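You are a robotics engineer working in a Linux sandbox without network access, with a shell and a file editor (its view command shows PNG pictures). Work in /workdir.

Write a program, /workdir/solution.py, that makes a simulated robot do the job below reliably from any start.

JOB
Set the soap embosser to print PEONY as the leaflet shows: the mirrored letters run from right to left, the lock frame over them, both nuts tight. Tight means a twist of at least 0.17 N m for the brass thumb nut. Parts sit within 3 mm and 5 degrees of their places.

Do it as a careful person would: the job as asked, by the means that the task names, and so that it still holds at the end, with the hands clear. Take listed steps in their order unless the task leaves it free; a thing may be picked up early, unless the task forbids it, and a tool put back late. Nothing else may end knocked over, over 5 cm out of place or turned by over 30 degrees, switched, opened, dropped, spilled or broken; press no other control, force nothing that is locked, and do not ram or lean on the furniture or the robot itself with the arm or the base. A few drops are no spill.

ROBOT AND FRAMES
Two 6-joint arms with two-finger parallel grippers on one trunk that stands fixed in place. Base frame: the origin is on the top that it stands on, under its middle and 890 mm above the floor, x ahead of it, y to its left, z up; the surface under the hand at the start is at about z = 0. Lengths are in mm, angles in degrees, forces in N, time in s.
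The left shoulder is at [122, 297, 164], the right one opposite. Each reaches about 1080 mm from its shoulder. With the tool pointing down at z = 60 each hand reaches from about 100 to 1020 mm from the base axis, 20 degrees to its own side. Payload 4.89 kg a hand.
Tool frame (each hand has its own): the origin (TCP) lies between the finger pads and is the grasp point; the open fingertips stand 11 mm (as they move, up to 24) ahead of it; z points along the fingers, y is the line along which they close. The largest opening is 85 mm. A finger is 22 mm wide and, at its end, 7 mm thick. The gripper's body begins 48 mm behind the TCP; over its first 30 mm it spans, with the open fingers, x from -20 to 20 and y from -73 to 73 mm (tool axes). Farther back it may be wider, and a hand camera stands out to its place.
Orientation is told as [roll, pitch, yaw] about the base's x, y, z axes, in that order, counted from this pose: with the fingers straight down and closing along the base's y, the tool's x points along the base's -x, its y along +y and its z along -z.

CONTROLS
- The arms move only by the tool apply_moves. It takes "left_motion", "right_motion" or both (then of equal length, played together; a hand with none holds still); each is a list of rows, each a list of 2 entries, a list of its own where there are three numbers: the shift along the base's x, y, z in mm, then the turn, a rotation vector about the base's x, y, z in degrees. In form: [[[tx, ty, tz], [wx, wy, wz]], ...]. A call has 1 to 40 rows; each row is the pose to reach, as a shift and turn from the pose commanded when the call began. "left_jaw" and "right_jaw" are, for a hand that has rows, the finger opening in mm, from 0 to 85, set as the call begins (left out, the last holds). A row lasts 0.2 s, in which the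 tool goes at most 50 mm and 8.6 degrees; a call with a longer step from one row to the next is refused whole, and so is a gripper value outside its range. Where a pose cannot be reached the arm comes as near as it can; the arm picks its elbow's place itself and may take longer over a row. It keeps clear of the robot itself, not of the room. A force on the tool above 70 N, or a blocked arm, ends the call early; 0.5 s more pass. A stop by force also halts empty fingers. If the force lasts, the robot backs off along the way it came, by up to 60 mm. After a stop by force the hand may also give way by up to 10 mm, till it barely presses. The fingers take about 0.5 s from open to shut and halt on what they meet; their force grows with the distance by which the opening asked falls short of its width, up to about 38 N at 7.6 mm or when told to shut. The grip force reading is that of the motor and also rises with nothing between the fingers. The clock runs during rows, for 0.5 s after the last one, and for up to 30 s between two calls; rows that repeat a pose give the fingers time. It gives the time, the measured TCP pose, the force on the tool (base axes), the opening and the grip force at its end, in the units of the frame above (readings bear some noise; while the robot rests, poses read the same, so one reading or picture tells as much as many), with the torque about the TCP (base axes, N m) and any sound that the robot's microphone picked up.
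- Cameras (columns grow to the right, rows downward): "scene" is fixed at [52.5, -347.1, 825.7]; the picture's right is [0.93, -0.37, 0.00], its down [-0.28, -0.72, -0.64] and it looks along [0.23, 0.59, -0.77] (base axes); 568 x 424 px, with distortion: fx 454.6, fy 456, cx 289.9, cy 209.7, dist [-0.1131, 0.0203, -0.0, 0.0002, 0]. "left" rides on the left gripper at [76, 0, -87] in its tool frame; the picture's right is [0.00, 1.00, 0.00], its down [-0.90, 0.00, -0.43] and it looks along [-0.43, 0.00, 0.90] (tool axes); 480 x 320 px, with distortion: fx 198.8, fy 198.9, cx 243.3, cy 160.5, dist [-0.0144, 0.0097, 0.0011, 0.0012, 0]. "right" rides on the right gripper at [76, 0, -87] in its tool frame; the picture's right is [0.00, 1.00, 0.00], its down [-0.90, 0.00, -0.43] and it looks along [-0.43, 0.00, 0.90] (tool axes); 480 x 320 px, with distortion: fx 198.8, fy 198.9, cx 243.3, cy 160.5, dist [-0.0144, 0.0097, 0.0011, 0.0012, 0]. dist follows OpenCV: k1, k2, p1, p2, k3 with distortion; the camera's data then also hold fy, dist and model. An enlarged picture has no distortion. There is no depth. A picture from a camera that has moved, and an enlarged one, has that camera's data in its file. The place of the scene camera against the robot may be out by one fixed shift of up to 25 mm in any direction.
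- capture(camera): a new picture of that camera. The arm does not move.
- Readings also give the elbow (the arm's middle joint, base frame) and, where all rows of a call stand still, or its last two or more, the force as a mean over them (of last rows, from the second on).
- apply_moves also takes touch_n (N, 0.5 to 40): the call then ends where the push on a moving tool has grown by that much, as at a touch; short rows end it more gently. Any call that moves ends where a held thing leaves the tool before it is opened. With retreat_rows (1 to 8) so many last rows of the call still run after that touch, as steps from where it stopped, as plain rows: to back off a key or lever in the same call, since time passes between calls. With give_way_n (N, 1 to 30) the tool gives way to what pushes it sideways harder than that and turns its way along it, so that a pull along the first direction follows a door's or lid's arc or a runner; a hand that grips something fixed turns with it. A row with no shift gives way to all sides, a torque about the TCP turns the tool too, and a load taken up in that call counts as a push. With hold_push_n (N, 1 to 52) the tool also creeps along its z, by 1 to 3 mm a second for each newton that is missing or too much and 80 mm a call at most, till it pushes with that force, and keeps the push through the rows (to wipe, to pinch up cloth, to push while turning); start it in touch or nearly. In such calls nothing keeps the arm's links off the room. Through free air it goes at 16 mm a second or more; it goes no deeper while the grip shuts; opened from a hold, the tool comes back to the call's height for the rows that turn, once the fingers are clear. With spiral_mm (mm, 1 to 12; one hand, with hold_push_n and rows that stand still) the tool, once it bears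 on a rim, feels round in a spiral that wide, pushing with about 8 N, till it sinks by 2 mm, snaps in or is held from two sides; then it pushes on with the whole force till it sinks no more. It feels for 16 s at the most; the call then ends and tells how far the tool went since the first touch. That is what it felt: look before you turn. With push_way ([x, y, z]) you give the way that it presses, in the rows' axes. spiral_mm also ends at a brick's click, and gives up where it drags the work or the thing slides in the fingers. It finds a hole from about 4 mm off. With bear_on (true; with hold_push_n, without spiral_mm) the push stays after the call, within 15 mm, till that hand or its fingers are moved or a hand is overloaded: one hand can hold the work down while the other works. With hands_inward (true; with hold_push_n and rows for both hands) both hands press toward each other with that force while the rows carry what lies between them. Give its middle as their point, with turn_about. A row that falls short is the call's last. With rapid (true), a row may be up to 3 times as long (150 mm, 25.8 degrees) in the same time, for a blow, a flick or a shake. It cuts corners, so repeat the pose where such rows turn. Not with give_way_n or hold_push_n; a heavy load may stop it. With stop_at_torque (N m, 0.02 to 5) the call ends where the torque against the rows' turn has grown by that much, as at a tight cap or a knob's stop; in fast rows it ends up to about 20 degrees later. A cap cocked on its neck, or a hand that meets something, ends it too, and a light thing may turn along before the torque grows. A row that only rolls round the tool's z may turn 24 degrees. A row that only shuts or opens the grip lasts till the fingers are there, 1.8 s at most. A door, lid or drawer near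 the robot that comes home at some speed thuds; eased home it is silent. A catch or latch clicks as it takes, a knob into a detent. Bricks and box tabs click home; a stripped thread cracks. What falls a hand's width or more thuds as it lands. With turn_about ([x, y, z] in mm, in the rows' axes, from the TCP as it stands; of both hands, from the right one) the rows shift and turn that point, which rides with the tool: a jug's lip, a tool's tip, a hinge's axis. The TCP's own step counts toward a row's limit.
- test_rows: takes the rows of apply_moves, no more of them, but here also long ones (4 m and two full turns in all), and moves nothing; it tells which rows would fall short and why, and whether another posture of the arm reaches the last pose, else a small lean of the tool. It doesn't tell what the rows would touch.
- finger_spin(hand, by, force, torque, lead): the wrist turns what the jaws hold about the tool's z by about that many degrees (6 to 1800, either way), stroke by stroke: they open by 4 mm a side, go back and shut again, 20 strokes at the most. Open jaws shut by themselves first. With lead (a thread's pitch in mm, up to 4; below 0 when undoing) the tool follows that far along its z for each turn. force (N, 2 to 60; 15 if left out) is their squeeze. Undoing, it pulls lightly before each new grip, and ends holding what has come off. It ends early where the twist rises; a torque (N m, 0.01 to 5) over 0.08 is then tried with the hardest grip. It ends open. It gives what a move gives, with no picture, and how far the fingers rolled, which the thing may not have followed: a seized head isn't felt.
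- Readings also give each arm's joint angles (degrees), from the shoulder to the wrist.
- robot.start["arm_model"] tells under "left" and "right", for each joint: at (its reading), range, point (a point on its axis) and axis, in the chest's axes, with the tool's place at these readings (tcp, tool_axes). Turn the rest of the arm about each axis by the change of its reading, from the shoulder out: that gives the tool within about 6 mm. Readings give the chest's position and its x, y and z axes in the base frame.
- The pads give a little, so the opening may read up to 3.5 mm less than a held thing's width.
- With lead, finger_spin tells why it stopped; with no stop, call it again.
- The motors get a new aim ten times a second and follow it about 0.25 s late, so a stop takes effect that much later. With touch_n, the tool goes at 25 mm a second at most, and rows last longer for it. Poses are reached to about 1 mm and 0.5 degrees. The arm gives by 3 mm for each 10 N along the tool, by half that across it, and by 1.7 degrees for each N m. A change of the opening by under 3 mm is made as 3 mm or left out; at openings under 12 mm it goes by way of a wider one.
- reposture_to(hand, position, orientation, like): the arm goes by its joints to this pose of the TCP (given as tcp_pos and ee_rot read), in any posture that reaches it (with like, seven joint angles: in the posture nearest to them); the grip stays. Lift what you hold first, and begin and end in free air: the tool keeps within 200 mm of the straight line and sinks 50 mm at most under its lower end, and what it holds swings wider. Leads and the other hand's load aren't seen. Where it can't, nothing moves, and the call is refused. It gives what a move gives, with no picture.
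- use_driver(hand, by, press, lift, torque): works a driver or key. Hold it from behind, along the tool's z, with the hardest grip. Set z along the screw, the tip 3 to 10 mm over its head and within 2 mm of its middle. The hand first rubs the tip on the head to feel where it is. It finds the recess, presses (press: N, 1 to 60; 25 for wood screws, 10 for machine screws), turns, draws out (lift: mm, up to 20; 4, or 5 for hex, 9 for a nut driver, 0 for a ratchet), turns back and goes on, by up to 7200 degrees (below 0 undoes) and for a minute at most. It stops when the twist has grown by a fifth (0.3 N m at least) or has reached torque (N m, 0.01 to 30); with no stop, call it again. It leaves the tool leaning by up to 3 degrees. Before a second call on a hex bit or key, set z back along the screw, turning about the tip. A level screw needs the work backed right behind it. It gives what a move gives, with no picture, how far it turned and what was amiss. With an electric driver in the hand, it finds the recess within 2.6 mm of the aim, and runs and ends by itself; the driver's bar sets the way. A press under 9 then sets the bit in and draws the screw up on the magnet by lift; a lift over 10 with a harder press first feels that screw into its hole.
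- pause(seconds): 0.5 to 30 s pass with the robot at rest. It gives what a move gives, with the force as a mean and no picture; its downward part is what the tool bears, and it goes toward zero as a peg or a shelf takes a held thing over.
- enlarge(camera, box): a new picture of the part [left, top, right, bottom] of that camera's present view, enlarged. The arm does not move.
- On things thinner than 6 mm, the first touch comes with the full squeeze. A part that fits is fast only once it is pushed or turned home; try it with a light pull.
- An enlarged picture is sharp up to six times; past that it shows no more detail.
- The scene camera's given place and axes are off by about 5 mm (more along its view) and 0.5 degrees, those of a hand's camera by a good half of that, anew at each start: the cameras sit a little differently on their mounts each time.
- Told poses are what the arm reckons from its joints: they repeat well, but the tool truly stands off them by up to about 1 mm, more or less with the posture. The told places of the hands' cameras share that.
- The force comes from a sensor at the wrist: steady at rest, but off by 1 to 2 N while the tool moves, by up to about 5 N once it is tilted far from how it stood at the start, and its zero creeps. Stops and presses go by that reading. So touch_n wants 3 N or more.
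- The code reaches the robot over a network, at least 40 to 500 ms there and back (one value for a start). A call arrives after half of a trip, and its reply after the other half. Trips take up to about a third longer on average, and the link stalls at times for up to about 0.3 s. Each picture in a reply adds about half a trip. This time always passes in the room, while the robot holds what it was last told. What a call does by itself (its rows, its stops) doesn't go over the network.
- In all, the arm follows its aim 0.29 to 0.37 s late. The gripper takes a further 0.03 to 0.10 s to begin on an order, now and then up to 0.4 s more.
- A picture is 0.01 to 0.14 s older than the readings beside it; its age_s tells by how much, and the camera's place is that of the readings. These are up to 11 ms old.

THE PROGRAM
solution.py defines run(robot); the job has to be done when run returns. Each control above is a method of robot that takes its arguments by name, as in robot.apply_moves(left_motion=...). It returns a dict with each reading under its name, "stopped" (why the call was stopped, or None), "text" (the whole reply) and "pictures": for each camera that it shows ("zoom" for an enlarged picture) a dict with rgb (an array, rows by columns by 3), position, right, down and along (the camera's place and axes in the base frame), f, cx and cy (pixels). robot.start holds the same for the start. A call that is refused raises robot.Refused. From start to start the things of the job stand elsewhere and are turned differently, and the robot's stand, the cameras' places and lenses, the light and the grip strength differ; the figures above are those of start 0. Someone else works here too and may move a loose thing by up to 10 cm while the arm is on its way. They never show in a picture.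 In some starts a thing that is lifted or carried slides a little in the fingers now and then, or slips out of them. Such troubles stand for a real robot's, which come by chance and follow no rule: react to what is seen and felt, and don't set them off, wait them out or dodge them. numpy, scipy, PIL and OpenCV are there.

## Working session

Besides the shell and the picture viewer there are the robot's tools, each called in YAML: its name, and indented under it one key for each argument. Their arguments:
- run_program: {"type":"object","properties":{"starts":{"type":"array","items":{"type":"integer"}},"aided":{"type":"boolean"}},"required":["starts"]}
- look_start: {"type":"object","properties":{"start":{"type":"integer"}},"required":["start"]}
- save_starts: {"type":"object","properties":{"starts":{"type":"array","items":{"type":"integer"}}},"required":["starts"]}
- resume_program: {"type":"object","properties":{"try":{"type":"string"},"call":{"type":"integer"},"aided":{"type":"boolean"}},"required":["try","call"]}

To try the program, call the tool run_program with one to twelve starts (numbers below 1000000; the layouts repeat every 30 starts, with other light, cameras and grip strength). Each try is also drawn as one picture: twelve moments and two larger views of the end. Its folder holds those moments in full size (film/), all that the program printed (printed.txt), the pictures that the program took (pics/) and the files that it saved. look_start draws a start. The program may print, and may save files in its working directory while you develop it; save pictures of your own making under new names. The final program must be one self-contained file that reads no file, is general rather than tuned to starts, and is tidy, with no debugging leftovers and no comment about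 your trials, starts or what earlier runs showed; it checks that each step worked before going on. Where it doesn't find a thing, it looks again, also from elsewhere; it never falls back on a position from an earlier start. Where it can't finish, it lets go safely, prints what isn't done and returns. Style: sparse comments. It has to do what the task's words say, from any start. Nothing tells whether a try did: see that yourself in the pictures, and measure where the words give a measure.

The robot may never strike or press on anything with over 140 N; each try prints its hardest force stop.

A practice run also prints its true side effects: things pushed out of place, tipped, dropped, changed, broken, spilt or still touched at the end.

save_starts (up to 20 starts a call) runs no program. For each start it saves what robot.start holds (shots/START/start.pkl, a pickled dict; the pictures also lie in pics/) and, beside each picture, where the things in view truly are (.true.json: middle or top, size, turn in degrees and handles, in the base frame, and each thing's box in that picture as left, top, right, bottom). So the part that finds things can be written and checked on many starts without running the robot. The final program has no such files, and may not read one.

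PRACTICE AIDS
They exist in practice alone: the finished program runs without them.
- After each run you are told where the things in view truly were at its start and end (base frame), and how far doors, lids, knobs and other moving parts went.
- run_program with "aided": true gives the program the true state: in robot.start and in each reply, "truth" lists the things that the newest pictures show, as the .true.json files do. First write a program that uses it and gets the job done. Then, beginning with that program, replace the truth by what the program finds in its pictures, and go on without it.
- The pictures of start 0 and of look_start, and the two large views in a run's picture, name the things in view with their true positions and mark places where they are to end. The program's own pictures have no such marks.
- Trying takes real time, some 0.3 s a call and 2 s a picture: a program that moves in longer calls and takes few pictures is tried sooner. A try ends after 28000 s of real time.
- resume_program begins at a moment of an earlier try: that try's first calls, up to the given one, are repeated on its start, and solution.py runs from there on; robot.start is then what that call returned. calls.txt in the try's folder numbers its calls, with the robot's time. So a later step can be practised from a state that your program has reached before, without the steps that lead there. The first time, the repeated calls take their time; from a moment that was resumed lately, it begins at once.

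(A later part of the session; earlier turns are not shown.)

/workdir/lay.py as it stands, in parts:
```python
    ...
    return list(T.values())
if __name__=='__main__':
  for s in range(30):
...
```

View /tmp/sc0.png

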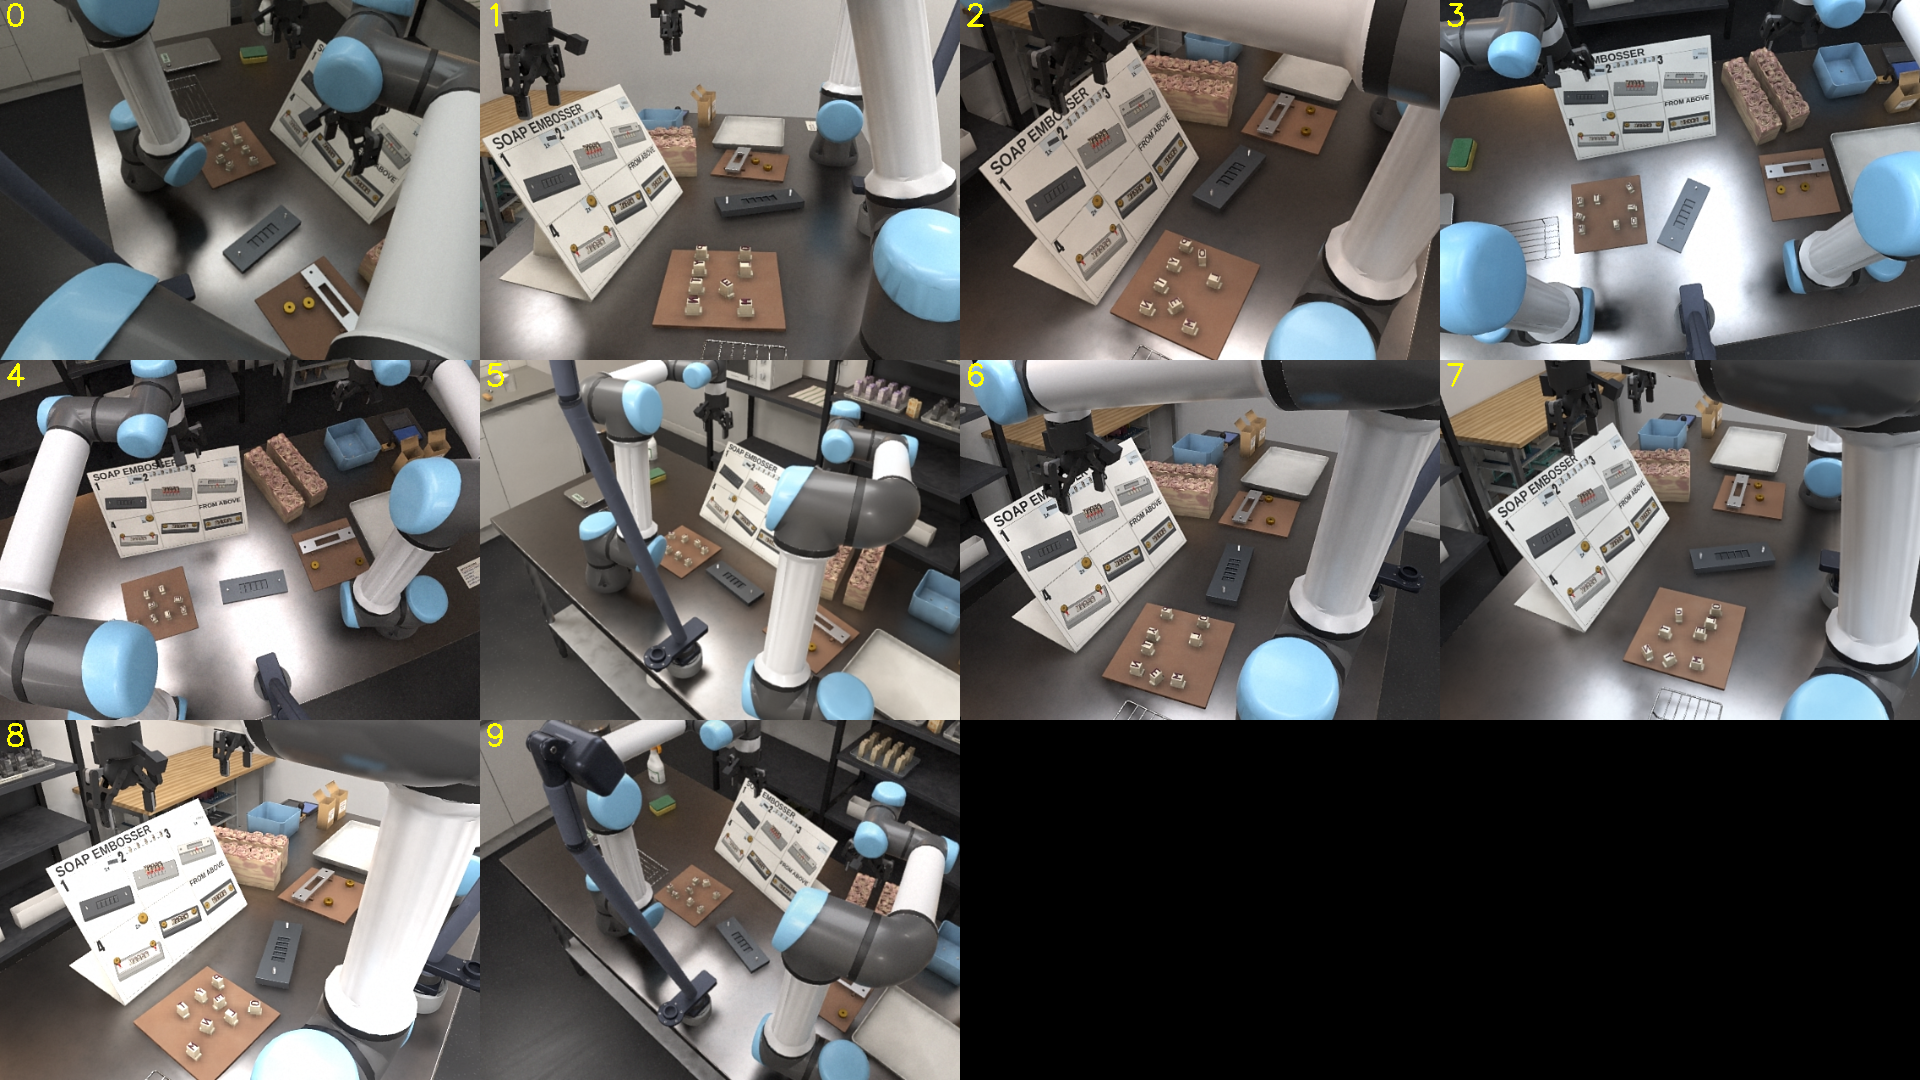

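View /tmp/sc1.png

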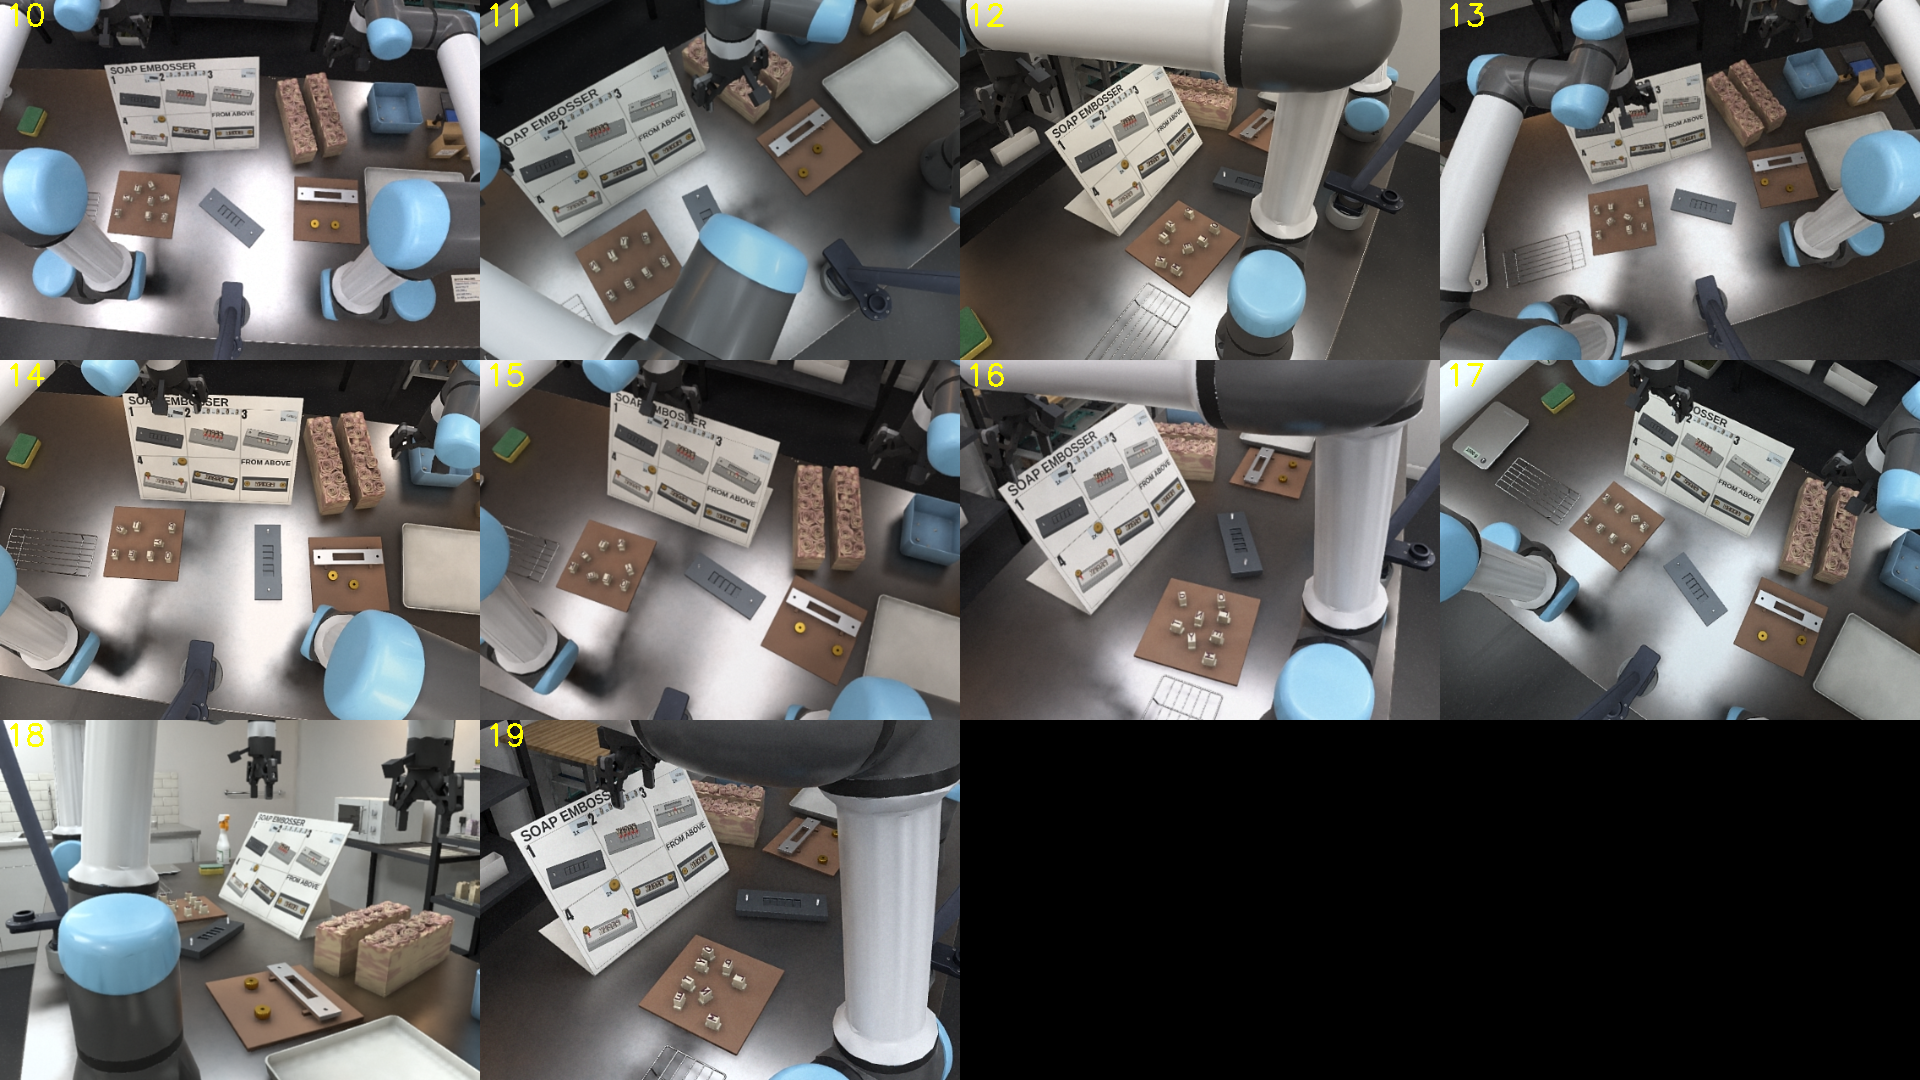

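```bash
cd /workdir; cat > solution.py <<'E'
import numpy as np, cv2
from scipy.spatial.transform import Rotation as Ro
def run(robot):
    st=robot.start
    cmd={h:[np.array(st[h+'_tcp_pos'],float),Ro.from_euler('xyz',st[h+'_ee_rot'],degrees=True)] for h in('left','right')}
    def go(h,p,e=(0,0,0),**k):
        R=Ro.from_euler('xyz',e,degrees=True)
        d=np.array(p)-cmd[h][0]; w=(R*cmd[h][1].inv()).as_rotvec(degrees=True)
        n=int(max(np.linalg.norm(d)/40,np.linalg.norm(w)/8))+1
        rows=[[list(d*i/n),list(w*i/n)] for i in range(1,n+1)]
        r=robot.apply_moves(**{h+'_motion':rows},**k)
        cmd[h]=[np.array(p,float),R]
        print(r['text']); print(list(r.keys()), list(r.get('pictures',{})))
        return r
    print(st['truth'][0])
    go('left',[400,220,300])
    go('left',[370,68,230],(0,-35,0))
    r=robot.capture(camera='left')
    print(r['text'])
    for box in ([120,0,360,160],[120,160,360,320],[120,80,360,240]):
        r=robot.enlarge(camera='left',box=box)
        print(r['text']); print({k:(v.shape if k=='rgb' else v) for k,v in r['pictures']['zoom'].items()})
    go('left',[305,195,130],(0,25,0))
    r=robot.capture(camera='left')
    r=robot.enlarge(camera='left',box=[120,60,360,260])
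    go('left',[268,-15,130],(0,25,0))
    r=robot.capture(camera='left')
    r=robot.enlarge(camera='left',box=[120,60,360,260])
    go('right',[400,-350,300])
    go('right',[320,-350,130],(0,25,0))
    r=robot.capture(camera='right')
    r=robot.enlarge(camera='right',box=[120,60,360,260])
E
```

```text
(no output)
```

run_program:
  starts: [3]
  aided: true

```text
start 3: the program ran to its end; ended at 16 s after 16 calls; force stops 0; side effects: none; picture: runs/004_start3/film.png
truly, at the start (base frame, mm): embosser base middle [268.0, -15.0, 18.0], turned -33.0 degrees; letter p block middle [364.0, 125.0, 21.0], turned -64.0 degrees; letter e block middle [302.0, 272.0, 21.0], turned 156.0 degrees; letter o block middle [265.0, 123.0, 21.0], turned -92.0 degrees; letter n block middle [345.0, 267.0, 21.0], turned -87.0 degrees; letter y block middle [305.0, 125.0, 21.0], turned 176.0 degrees; lock frame middle [351.0, -356.0, 19.0], turned -91.0 degrees; brass thumb nut middle [295.0, -294.0, 16.0], turned -149.0 degrees; brass thumb nut middle [294.0, -365.0, 16.0], turned -140.0 degrees; soap embosser leaflet middle [585.0, 68.0, 133.0], turned -87.0 degrees; soap loaf middle [579.0, -261.0, 49.0], turned 14.0 degrees; soap loaf middle [608.0, -354.0, 49.0], turned 14.0 degrees; letter t block middle [345.0, 219.0, 21.0], turned -94.0 degrees; letter board middle [305.0, 195.0, 4.0], turned -90.0 degrees; lock frame board middle [311.0, -355.0, 8.0], turned -91.0 degrees; letter m block middle [265.0, 267.0, 21.0], turned -87.0 degrees
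truly, at the end (base frame, mm): embosser base middle [268.0, -15.0, 18.0], turned -33.0 degrees; letter p block middle [364.0, 125.0, 21.0], turned -64.0 degrees; letter e block middle [302.0, 272.0, 21.0], turned 156.0 degrees; letter o block middle [265.0, 123.0, 21.0], turned -92.0 degrees; letter n block middle [345.0, 267.0, 21.0], turned -87.0 degrees; letter y block middle [305.0, 125.0, 21.0], turned 176.0 degrees; lock frame middle [351.0, -356.0, 19.0], turned -91.0 degrees; brass thumb nut middle [295.0, -294.0, 16.0], turned -149.0 degrees; brass thumb nut middle [294.0, -365.0, 16.0], turned -140.0 degrees; lock frame board middle [311.0, -355.0, 8.0], turned -91.0 degrees; letter l block middle [265.0, 171.0, 21.0], turned -88.0 degrees; letter board middle [305.0, 195.0, 4.0], turned -90.0 degrees; letter t block middle [345.0, 219.0, 21.0], turned -94.0 degrees; soap loaf middle [579.0, -261.0, 49.0], turned 14.0 degrees; soap loaf middle [608.0, -354.0, 49.0], turned 14.0 degrees; letter m block middle [265.0, 267.0, 21.0], turned -87.0 degrees
 'right_gripper_force', 'right_joint angles', 'right_elbow', "left joints allow a turn about the tool's z of", 'chest position', 'chest axes', 'truth', 'pictures'] []
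t: 13.3
left_tcp_pos: [267.6, -14.4, 130.3]
left_ee_rot: [0.1, 24.8, 0.1]
left_force: [0.0, 0.4, 0.3]
left_wrist_torque: [-0.03, -0.01, 0.02]
left_finger_gap: 85.2
left_gripper_force: 0.0
left_joint angles: [40.0, 11.3, 0.0, 108.9, 100.7, 74.4, 37.4]
left_elbow: [119.0, 361.0, 580.9]
right_tcp_pos: [399.7, -349.7, 299.8]
right_ee_rot: [-0.1, -0.1, 0.0]
right_force: [0.2, 0.1, -0.3]
right_wrist_torque: [0.0, 0.03, -0.01]
right_finger_gap: 85.2
right_gripper_force: 0.0
right_joint angles: [-11.0, -23.9, 0.0, 115.5, 91.8, 90.1, -11.0]
right_elbow: [-107.9, -380.0, 552.9]
right joints allow a turn about the tool's z of: [180.0, -160.0]
chest position: [-0.1, -0.1, 164.2]
chest axes: [[1.0, -0.0001, 0.0], [0.0001, 1.0, 0.0], [0.0, 0.0, 1.0]]
['stopped', 'text', 't', 'left_tcp_pos', 'left_ee_rot', 'left_force', 'left_wrist_torque', 'left_finger_gap', 'left_gripper_force', 'left_joint angles', 'left_elbow', 'right_tcp_pos', 'right_ee_rot', 'right_force', 'right_wrist_torque', 'right_finger_gap', 'right_gripper_force', 'right_joint angles', 'right_elbow', "right joints allow a turn about the tool's z of", 'chest position', 'chest axes', 'truth', 'pictures'] []
t: 15.2
left_tcp_pos: [267.8, -14.4, 130.3]
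left_ee_rot: [0.1, 24.7, 0.1]
left_force: [0.2, 0.1, 0.2]
left_wrist_torque: [0.01, 0.02, 0.01]
left_finger_gap: 85.2
left_gripper_force: 0.1
left_joint angles: [40.0, 11.3, 0.0, 108.9, 100.8, 74.4, 37.4]
left_elbow: [119.0, 361.0, 580.9]
right_tcp_pos: [319.6, -349.8, 129.9]
right_ee_rot: [-0.1, 25.1, -0.1]
right_force: [-0.4, 0.0, 0.1]
right_wrist_torque: [0.01, -0.08, -0.01]
right_finger_gap: 85.2
right_gripper_force: 0.0
right_joint angles: [-10.2, -12.3, 0.0, 131.0, 94.0, 94.4, -9.2]
right_elbow: [-27.8, -397.0, 579.2]
right joints allow a turn about the tool's z of: [180.0, -160.0]
chest position: [0.0, -0.1, 164.2]
chest axes: [[1.0, 0.0, 0.0], [0.0, 1.0, 0.0], [0.0, 0.0, 1.0]]
['stopped', 'text', 't', 'left_tcp_pos', 'left_ee_rot', 'left_force', 'left_wrist_torque', 'left_finger_gap', 'left_gripper_force', 'left_joint angles', 'left_elbow', 'right_tcp_pos', 'right_ee_rot', 'right_force', 'right_wrist_torque', 'right_finger_gap', 'right_gripper_force', 'right_joint angles', 'right_elbow', "right joints allow a turn about the tool's z of", 'chest position', 'chest axes', 'truth', 'pictures'] []
```

```bash
cd /workdir; ls -R runs/004_start3 | head -70; cat runs/004_start3/calls.txt | cut -c1-200; grep -n -i -E "zoom|enlarg" runs/004_start3/printed.txt | cut -c1-600
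```

```text
runs/004_start3:
calls.txt
film
film.png
pics
printed.txt
solution.py

runs/004_start3/film:
00_0s.png
01_0s.png
02_5s.png
03_5s.png
04_5s.png
05_5s.png
06_11s.png
07_11s.png
08_11s.png
09_11s.png
10_16s.png
11_16s.png

runs/004_start3/pics:
000_left.json
000_left.png
000_right.json
000_right.png
000_scene.json
000_scene.png
003_left.json
003_left.png
005_zoom.json
005_zoom.png
006_zoom.json
006_zoom.png
007_zoom.json
007_zoom.png
009_left.json
009_left.png
010_zoom.json
010_zoom.png
013_left.json
013_left.png
014_zoom.json
014_zoom.png
017_right.json
017_right.png
018_zoom.json
018_zoom.png
1 2.4 s apply_moves
2 5.0 s apply_moves
3 5.2 s capture
4 5.4 s enlarge
5 5.7 s enlarge
6 5.9 s enlarge
7 8.4 s apply_moves
8 8.5 s capture
9 8.8 s enlarge
10 10.9 s apply_moves
11 11.0 s capture
12 11.3 s enlarge
13 13.3 s apply_moves
14 15.2 s apply_moves
15 15.3 s capture
16 15.6 s enlarge
```

View /workdir/runs/004_start3/film.png

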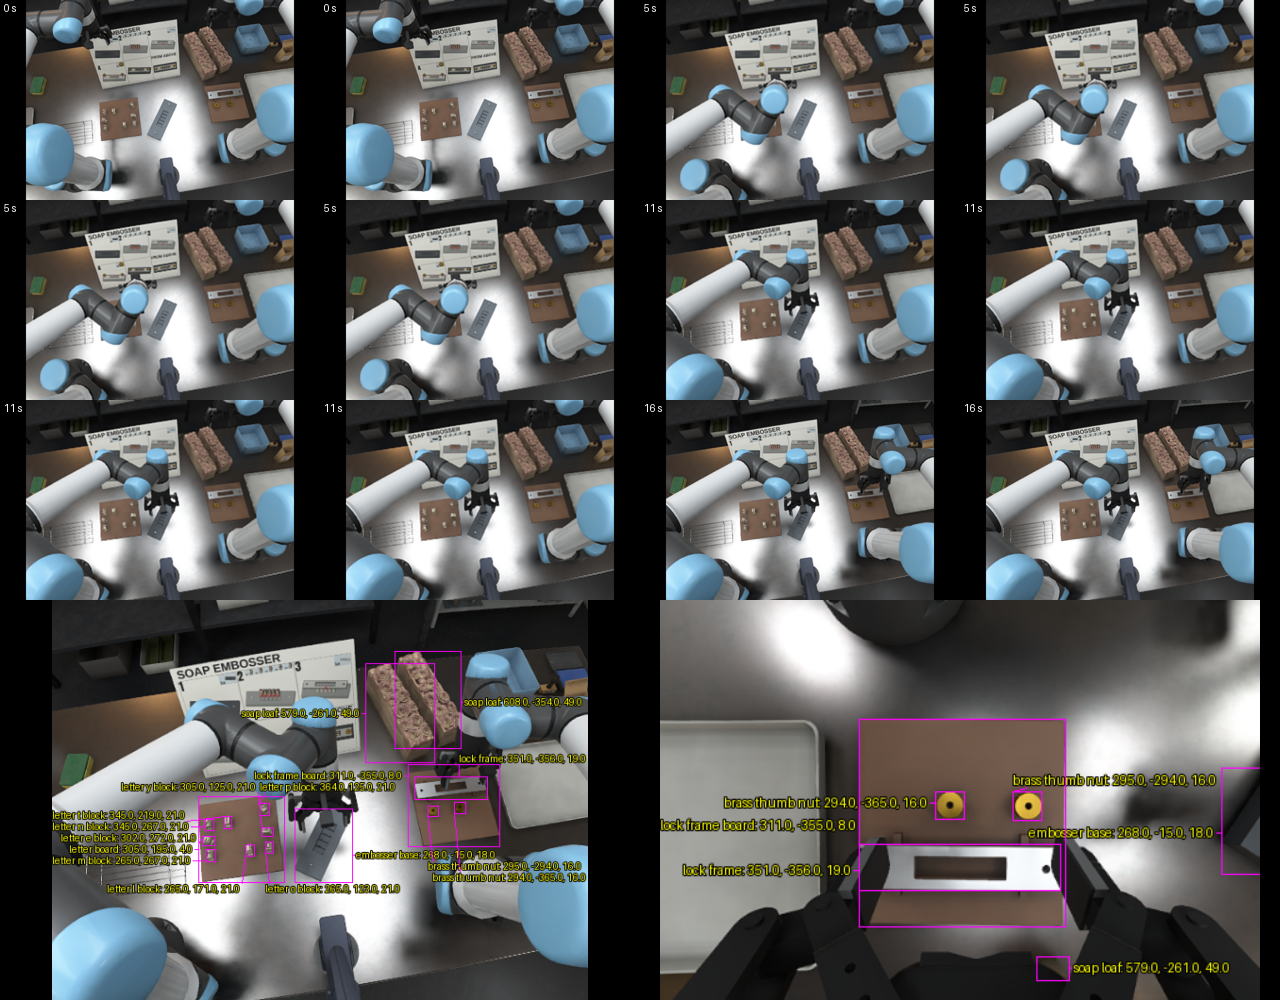

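```bash
cd /workdir; cat runs/004_start3/pics/005_zoom.json; echo; cat runs/004_start3/pics/010_zoom.json; echo; python3 -c "
import cv2,numpy as np
P='runs/004_start3/pics/'
for n in ['003_left','005_zoom','006_zoom','007_zoom','009_left','010_zoom']: print(n,cv2.imread(P+n+'.png').shape)
"; grep -n "rgb" runs/004_start3/printed.txt | cut -c1-700; head -c 600 runs/004_start3/printed.txt
```

```text
{"position": [258.2, 68.5, 258.0], "right": [0.0042, 1.0, -0.0004], "down": [0.4905, -0.0017, 0.8714], "along": [0.8714, -0.0039, -0.4905], "f": 394.1, "cx": 247.3, "cy": 320.9, "age_s": 0.023}
{"position": [272.9, 195.2, 242.3], "right": [-0.0008, 1.0, 0.0008], "down": [0.9999, 0.0008, 0.0119], "along": [0.0119, 0.0008, -0.9999], "f": 316.2, "cx": 245.7, "cy": 161.1, "age_s": 0.05}
003_left (320, 480, 3)
005_zoom (320, 480, 3)
006_zoom (320, 480, 3)
007_zoom (320, 480, 3)
009_left (320, 480, 3)
010_zoom (320, 480, 3)
46:{'position': array([258.2,  68.5, 258. ]), 'right': array([ 4.2e-03,  1.0e+00, -4.0e-04]), 'down': array([ 0.4905, -0.0017,  0.8714]), 'along': array([ 0.8714, -0.0039, -0.4905]), 'f': 394.1, 'cx': 247.3, 'cy': 320.9, 'age_s': 0.023, 'rgb': (320, 480, 3)}
48:{'position': array([258.2,  68.5, 258. ]), 'right': array([ 4.1e-03,  1.0e+00, -4.0e-04]), 'down': array([ 0.4905, -0.0017,  0.8714]), 'along': array([ 0.8714, -0.0038, -0.4905]), 'f': 396.1, 'cx': 247.1, 'cy': 1.3, 'age_s': 0.027, 'rgb': (320, 480, 3)}
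50:{'position': array([258.2,  68.5, 258. ]), 'right': array([ 4.1e-03,  1.0e+00, -4.0e-04]), 'down': array([ 0.4905, -0.0017,  0.8714]), 'along': array([ 0.8714, -0.0039, -0.4905]), 'f': 395.3, 'cx': 247.1, 'cy': 161.3, 'age_s': 0.034, 'rgb': (320, 480, 3)}
{'name': 'embosser base', 'centre': [268.0, -15.0, 18.0], 'size': [200.0, 70.0, 36.0], 'yaw': -33.0, 'tilt': 0, 'foot_top_z': [0.0, 36.0]}
t: 2.4
left_tcp_pos: [399.8, 220.2, 299.6]
left_ee_rot: [0.0, 0.0, 0.0]
left_force: [0.2, -0.3, 0.0]
left_wrist_torque: [0.06, 0.04, 0.0]
left_finger_gap: 85.2
left_gripper_force: 0.0
left_joint angles: [10.6, -16.4, 0.0, 110.8, 94.4, 90.0, 10.6]
left_elbow: [-59.0, 435.1, 571.9]
right_tcp_pos: [566.5, -311.7, 301.3]
right_ee_rot: [-0.1, -0.1, 0.0]
right_force: [0.0, -0.1, -0.1]
right_wrist_torque: [0.02, -0.01, 0.0]
right_finger_gap: 85.2
right_gripper_for
```

View /workdir/runs/004_start3/pics/003_left.png

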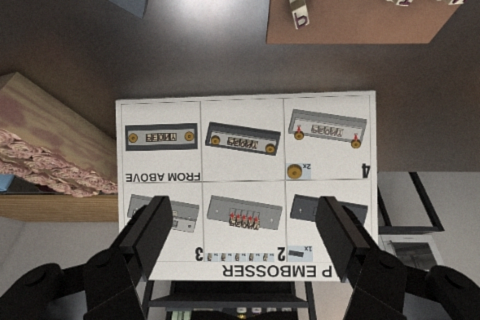

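View /workdir/runs/004_start3/pics/010_zoom.png

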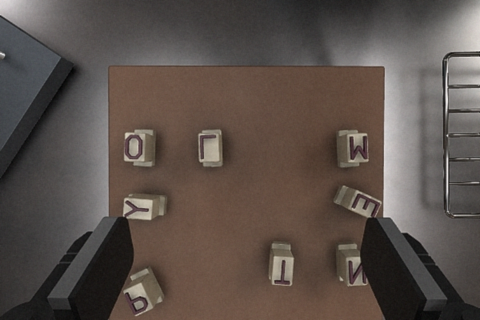

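View /workdir/runs/004_start3/pics/014_zoom.png

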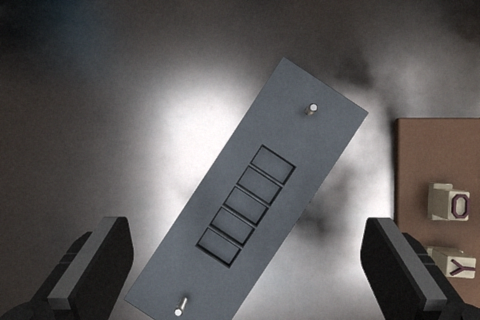

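View /workdir/runs/004_start3/pics/018_zoom.png

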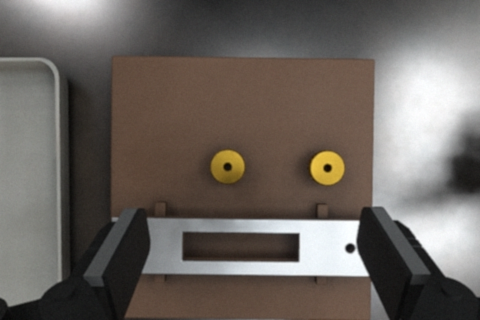

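```bash
cd /workdir; cat > solution.py <<'E'
import numpy as np, cv2
from scipy.spatial.transform import Rotation as Ro
def run(robot):
    st=robot.start
    cmd={h:[np.array(st[h+'_tcp_pos'],float),Ro.from_euler('xyz',st[h+'_ee_rot'],degrees=True)] for h in('left','right')}
    def go(h,p,e=(0,0,0),**k):
        R=Ro.from_euler('xyz',e,degrees=True)
        d=np.array(p)-cmd[h][0]; w=(R*cmd[h][1].inv()).as_rotvec(degrees=True)
        n=int(max(np.linalg.norm(d)/40,np.linalg.norm(w)/8))+1
        rows=[[list(d*i/n),list(w*i/n)] for i in range(1,n+1)]
        r=robot.apply_moves(**{h+'_motion':rows},**k)
        cmd[h]=[np.array(p,float),R]
        return r
    def zoom(h,P,half,name):
        c=robot.capture(camera=h)['pictures'][h] if zoom.c is None else zoom.c
        zoom.c=c
        d=np.array(P)-c['position']; z=d@c['along']
        u=c['cx']+c['f']*(d@c['right'])/z; v=c['cy']+c['f']*(d@c['down'])/z
        s=half*c['f']/z
        r=robot.enlarge(camera=h,box=[int(u-1.5*s),int(v-s),int(u+1.5*s),int(v+s)])
        cv2.imwrite(name+'.png',r['pictures']['zoom']['rgb'][:,:,::-1])
        print(name,{k:(v.shape if k=='rgb' else v) for k,v in r['pictures']['zoom'].items()})
    go('left',[400,220,300])
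    go('left',[370,68,290],(0,-35,0))
    go('left',[370,68,230],(0,-35,0))
    for i,(u,v) in enumerate([(160,137),(243,138),(327,132),(243,220)]):
        r=robot.enlarge(camera='left',box=[u-45,v-30,u+45,v+30])
        cv2.imwrite(f'leaf{i}.png',r['pictures']['zoom']['rgb'][::-1,::-1,::-1])
    r=robot.enlarge(camera='left',box=[195,210,295,275])
    cv2.imwrite(f'leaf4.png',r['pictures']['zoom']['rgb'][::-1,::-1,::-1])
    go('left',[370,-50,230],(0,-35,0))
    r=robot.enlarge(camera='left',box=[195,180,295,275])
    cv2.imwrite(f'leaf5.png',r['pictures']['zoom']['rgb'][::-1,::-1,::-1])
    go('left',[330,100,200],(0,0,0))
    go('left',[300,-15,90],(0,0,0)); zoom.c=None
    zoom('left',[268,-15,20],30,'b0')
    zoom('left',[268+63,-15-41,25],25,'b1')
    go('left',[300,200,100],(0,0,0))
    go('left',[310,195,80],(0,0,0)); zoom.c=None
    zoom('left',[345,219,22],22,'l0')
    zoom('left',[265,171,22],22,'l1')
    zoom('left',[305,125,22],22,'l2')
    zoom('left',[364,125,22],22,'l3')
    zoom('left',[345,267,22],22,'l4')
    zoom('left',[302,272,22],22,'l5')
    zoom('left',[265,267,22],22,'l6')
    zoom('left',[265,123,22],22,'l7')
    go('right',[400,-350,300])
    go('right',[320,-350,80],(0,0,0)); zoom.c=None
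    zoom('right',[295,-294,16],22,'n0')
    zoom('right',[351,-290,20],30,'f0')
E
```

```text
(no output)
```

run_program:
  starts: [3]

```text
start 3: the program ran to its end; ended at 24 s after 31 calls; force stops 0; side effects: none; picture: runs/005_start3/film.png
truly, at the start (base frame, mm): embosser base middle [268.0, -15.0, 18.0], turned -33.0 degrees; letter p block middle [364.0, 125.0, 21.0], turned -64.0 degrees; letter e block middle [302.0, 272.0, 21.0], turned 156.0 degrees; letter o block middle [265.0, 123.0, 21.0], turned -92.0 degrees; letter n block middle [345.0, 267.0, 21.0], turned -87.0 degrees; letter y block middle [305.0, 125.0, 21.0], turned 176.0 degrees; lock frame middle [351.0, -356.0, 19.0], turned -91.0 degrees; brass thumb nut middle [295.0, -294.0, 16.0], turned -149.0 degrees; brass thumb nut middle [294.0, -365.0, 16.0], turned -140.0 degrees; soap embosser leaflet middle [585.0, 68.0, 133.0], turned -87.0 degrees; soap loaf middle [579.0, -261.0, 49.0], turned 14.0 degrees; soap loaf middle [608.0, -354.0, 49.0], turned 14.0 degrees; letter t block middle [345.0, 219.0, 21.0], turned -94.0 degrees; letter board middle [305.0, 195.0, 4.0], turned -90.0 degrees; lock frame board middle [311.0, -355.0, 8.0], turned -91.0 degrees; letter m block middle [265.0, 267.0, 21.0], turned -87.0 degrees
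truly, at the end (base frame, mm): embosser base middle [268.0, -15.0, 18.0], turned -33.0 degrees; letter p block middle [364.0, 125.0, 21.0], turned -64.0 degrees; letter e block middle [302.0, 272.0, 21.0], turned 156.0 degrees; letter o block middle [265.0, 123.0, 21.0], turned -92.0 degrees; letter n block middle [345.0, 267.0, 21.0], turned -87.0 degrees; letter y block middle [305.0, 125.0, 21.0], turned 176.0 degrees; lock frame middle [351.0, -356.0, 19.0], turned -91.0 degrees; brass thumb nut middle [295.0, -294.0, 16.0], turned -149.0 degrees; brass thumb nut middle [294.0, -365.0, 16.0], turned -140.0 degrees; letter t block middle [345.0, 219.0, 21.0], turned -94.0 degrees; letter board middle [305.0, 195.0, 4.0], turned -90.0 degrees; lock frame board middle [311.0, -355.0, 8.0], turned -91.0 degrees; letter l block middle [265.0, 171.0, 21.0], turned -88.0 degrees; letter m block middle [265.0, 267.0, 21.0], turned -87.0 degrees; wire drying rack middle [254.0, 456.0, 11.0], turned -89.0 degrees; soap loaf middle [579.0, -261.0, 49.0], turned 14.0 degrees
': array([ 0.9028, -0.002 ,  0.4301]), 'along': array([ 0.4301, -0.0054, -0.9028]), 'f': 1299.4, 'cx': 68.7, 'cy': -108.0, 'age_s': 0.037, 'rgb': (320, 480, 3)}
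l1 {'position': array([234. , 196.1, 167.8]), 'right': array([ 0.004 ,  1.    , -0.0042]), 'down': array([ 0.9028, -0.0019,  0.4303]), 'along': array([ 0.4303, -0.0055, -0.9027]), 'f': 1035.1, 'cx': 417.1, 'cy': 410.9, 'age_s': 0.041, 'rgb': (320, 480, 3)}
l2 {'position': array([234. , 196.1, 167.9]), 'right': array([ 0.004 ,  1.    , -0.0041]), 'down': array([ 0.9027, -0.0019,  0.4303]), 'along': array([ 0.4303, -0.0055, -0.9027]), 'f': 1172.2, 'cx': 751.5, 'cy': 151.7, 'age_s': 0.034, 'rgb': (320, 480, 3)}
l3 {'position': array([234. , 196.1, 167.9]), 'right': array([ 0.0041,  1.    , -0.0041]), 'down': array([ 0.9027, -0.0019,  0.4303]), 'along': array([ 0.4303, -0.0055, -0.9027]), 'f': 1351.4, 'cx': 747.1, 'cy': -231.8, 'age_s': 0.048, 'rgb': (320, 480, 3)}
l4 {'position': array([234.1, 196.1, 167.9]), 'right': array([ 0.004 ,  1.    , -0.0041]), 'down': array([ 0.9027, -0.0019,  0.4303]), 'along': array([ 0.4303, -0.0055, -0.9027]), 'f': 1295.1, 'cx': -276.6, 'cy': -107.1, 'age_s': 0.018, 'rgb': (320, 480, 3)}
l5 {'position': array([234. , 196.1, 167.9]), 'right': array([ 0.0041,  1.    , -0.0041]), 'down': array([ 0.9027, -0.0019,  0.4303]), 'along': array([ 0.4303, -0.0055, -0.9027]), 'f': 1159.4, 'cx': -313.3, 'cy': 175.2, 'age_s': 0.035, 'rgb': (320, 480, 3)}
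l6 {'position': array([234.1, 196.1, 167.9]), 'right': array([ 0.0041,  1.    , -0.0041]), 'down': array([ 0.9027, -0.0019,  0.4303]), 'along': array([ 0.4303, -0.0055, -0.9027]), 'f': 1043.4, 'cx': -276.7, 'cy': 415.7, 'age_s': 0.049, 'rgb': (320, 480, 3)}
l7 {'position': array([234. , 196.1, 167.9]), 'right': array([ 0.0041,  1.    , -0.0041]), 'down': array([ 0.9027, -0.0019,  0.4303]), 'along': array([ 0.4303, -0.0055, -0.9027]), 'f': 1047.1, 'cx': 766.6, 'cy': 412.1, 'age_s': 0.032, 'rgb': (320, 480, 3)}
n0 {'position': array([ 243.8, -349. ,  166.2]), 'right': array([ 9.0e-04,  1.0e+00, -3.1e-03]), 'down': array([9.024e-01, 5.000e-04, 4.310e-01]), 'along': array([ 0.431 , -0.0031, -0.9023]), 'f': 1132.5, 'cx': -157.9, 'cy': 297.3, 'age_s': 0.035, 'rgb': (320, 480, 3)}
f0 {'position': array([ 243.8, -349. ,  166.2]), 'right': array([ 9.e-04,  1.e+00, -3.e-03]), 'down': array([9.024e-01, 5.000e-04, 4.308e-01]), 'along': array([ 0.4308, -0.0031, -0.9024]), 'f': 943.1, 'cx': -74.6, 'cy': -15.5, 'age_s': 0.052, 'rgb': (320, 480, 3)}
```

```bash
cd /workdir; cat > mont.py <<'E'
import cv2,numpy as np,sys
def mont(files,cols,out,scale=1.0,label=False):
    ims=[cv2.imread(f) if isinstance(f,str) else f for f in files]
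    if scale!=1: ims=[cv2.resize(i,None,fx=scale,fy=scale,interpolation=cv2.INTER_CUBIC if scale>1 else cv2.INTER_AREA) for i in ims]
    h=max(i.shape[0] for i in ims); w=max(i.shape[1] for i in ims)
    rows=(len(ims)+cols-1)//cols
    M=np.zeros((rows*h,cols*w,3),np.uint8)
    for k,i in enumerate(ims):
        if i.ndim==2: i=cv2.cvtColor(i,cv2.COLOR_GRAY2BGR)
        i=i.copy()
        if label and isinstance(files[k],str): cv2.putText(i,files[k].split('/')[-1][:-4],(3,14),0,0.5,(0,255,255),1)
        M[k//cols*h:k//cols*h+i.shape[0],k%cols*w:k%cols*w+i.shape[1]]=i
    cv2.imwrite(out,M)
if __name__=='__main__':
    mont(sys.argv[4:],int(sys.argv[2]),sys.argv[1],float(sys.argv[3]),True)
E
R=runs/005_start3; ls $R; python3 mont.py /tmp/a.png 3 1.3 $R/leaf?.png; python3 mont.py /tmp/b.png 4 1 $R/l?.png $R/b?.png $R/n0.png $R/f0.png
```

```text
b0.png
b1.png
calls.txt
f0.png
film
film.png
l0.png
l1.png
l2.png
l3.png
l4.png
l5.png
l6.png
l7.png
leaf0.png
leaf1.png
leaf2.png
leaf3.png
leaf4.png
leaf5.png
n0.png
pics
printed.txt
solution.py
```

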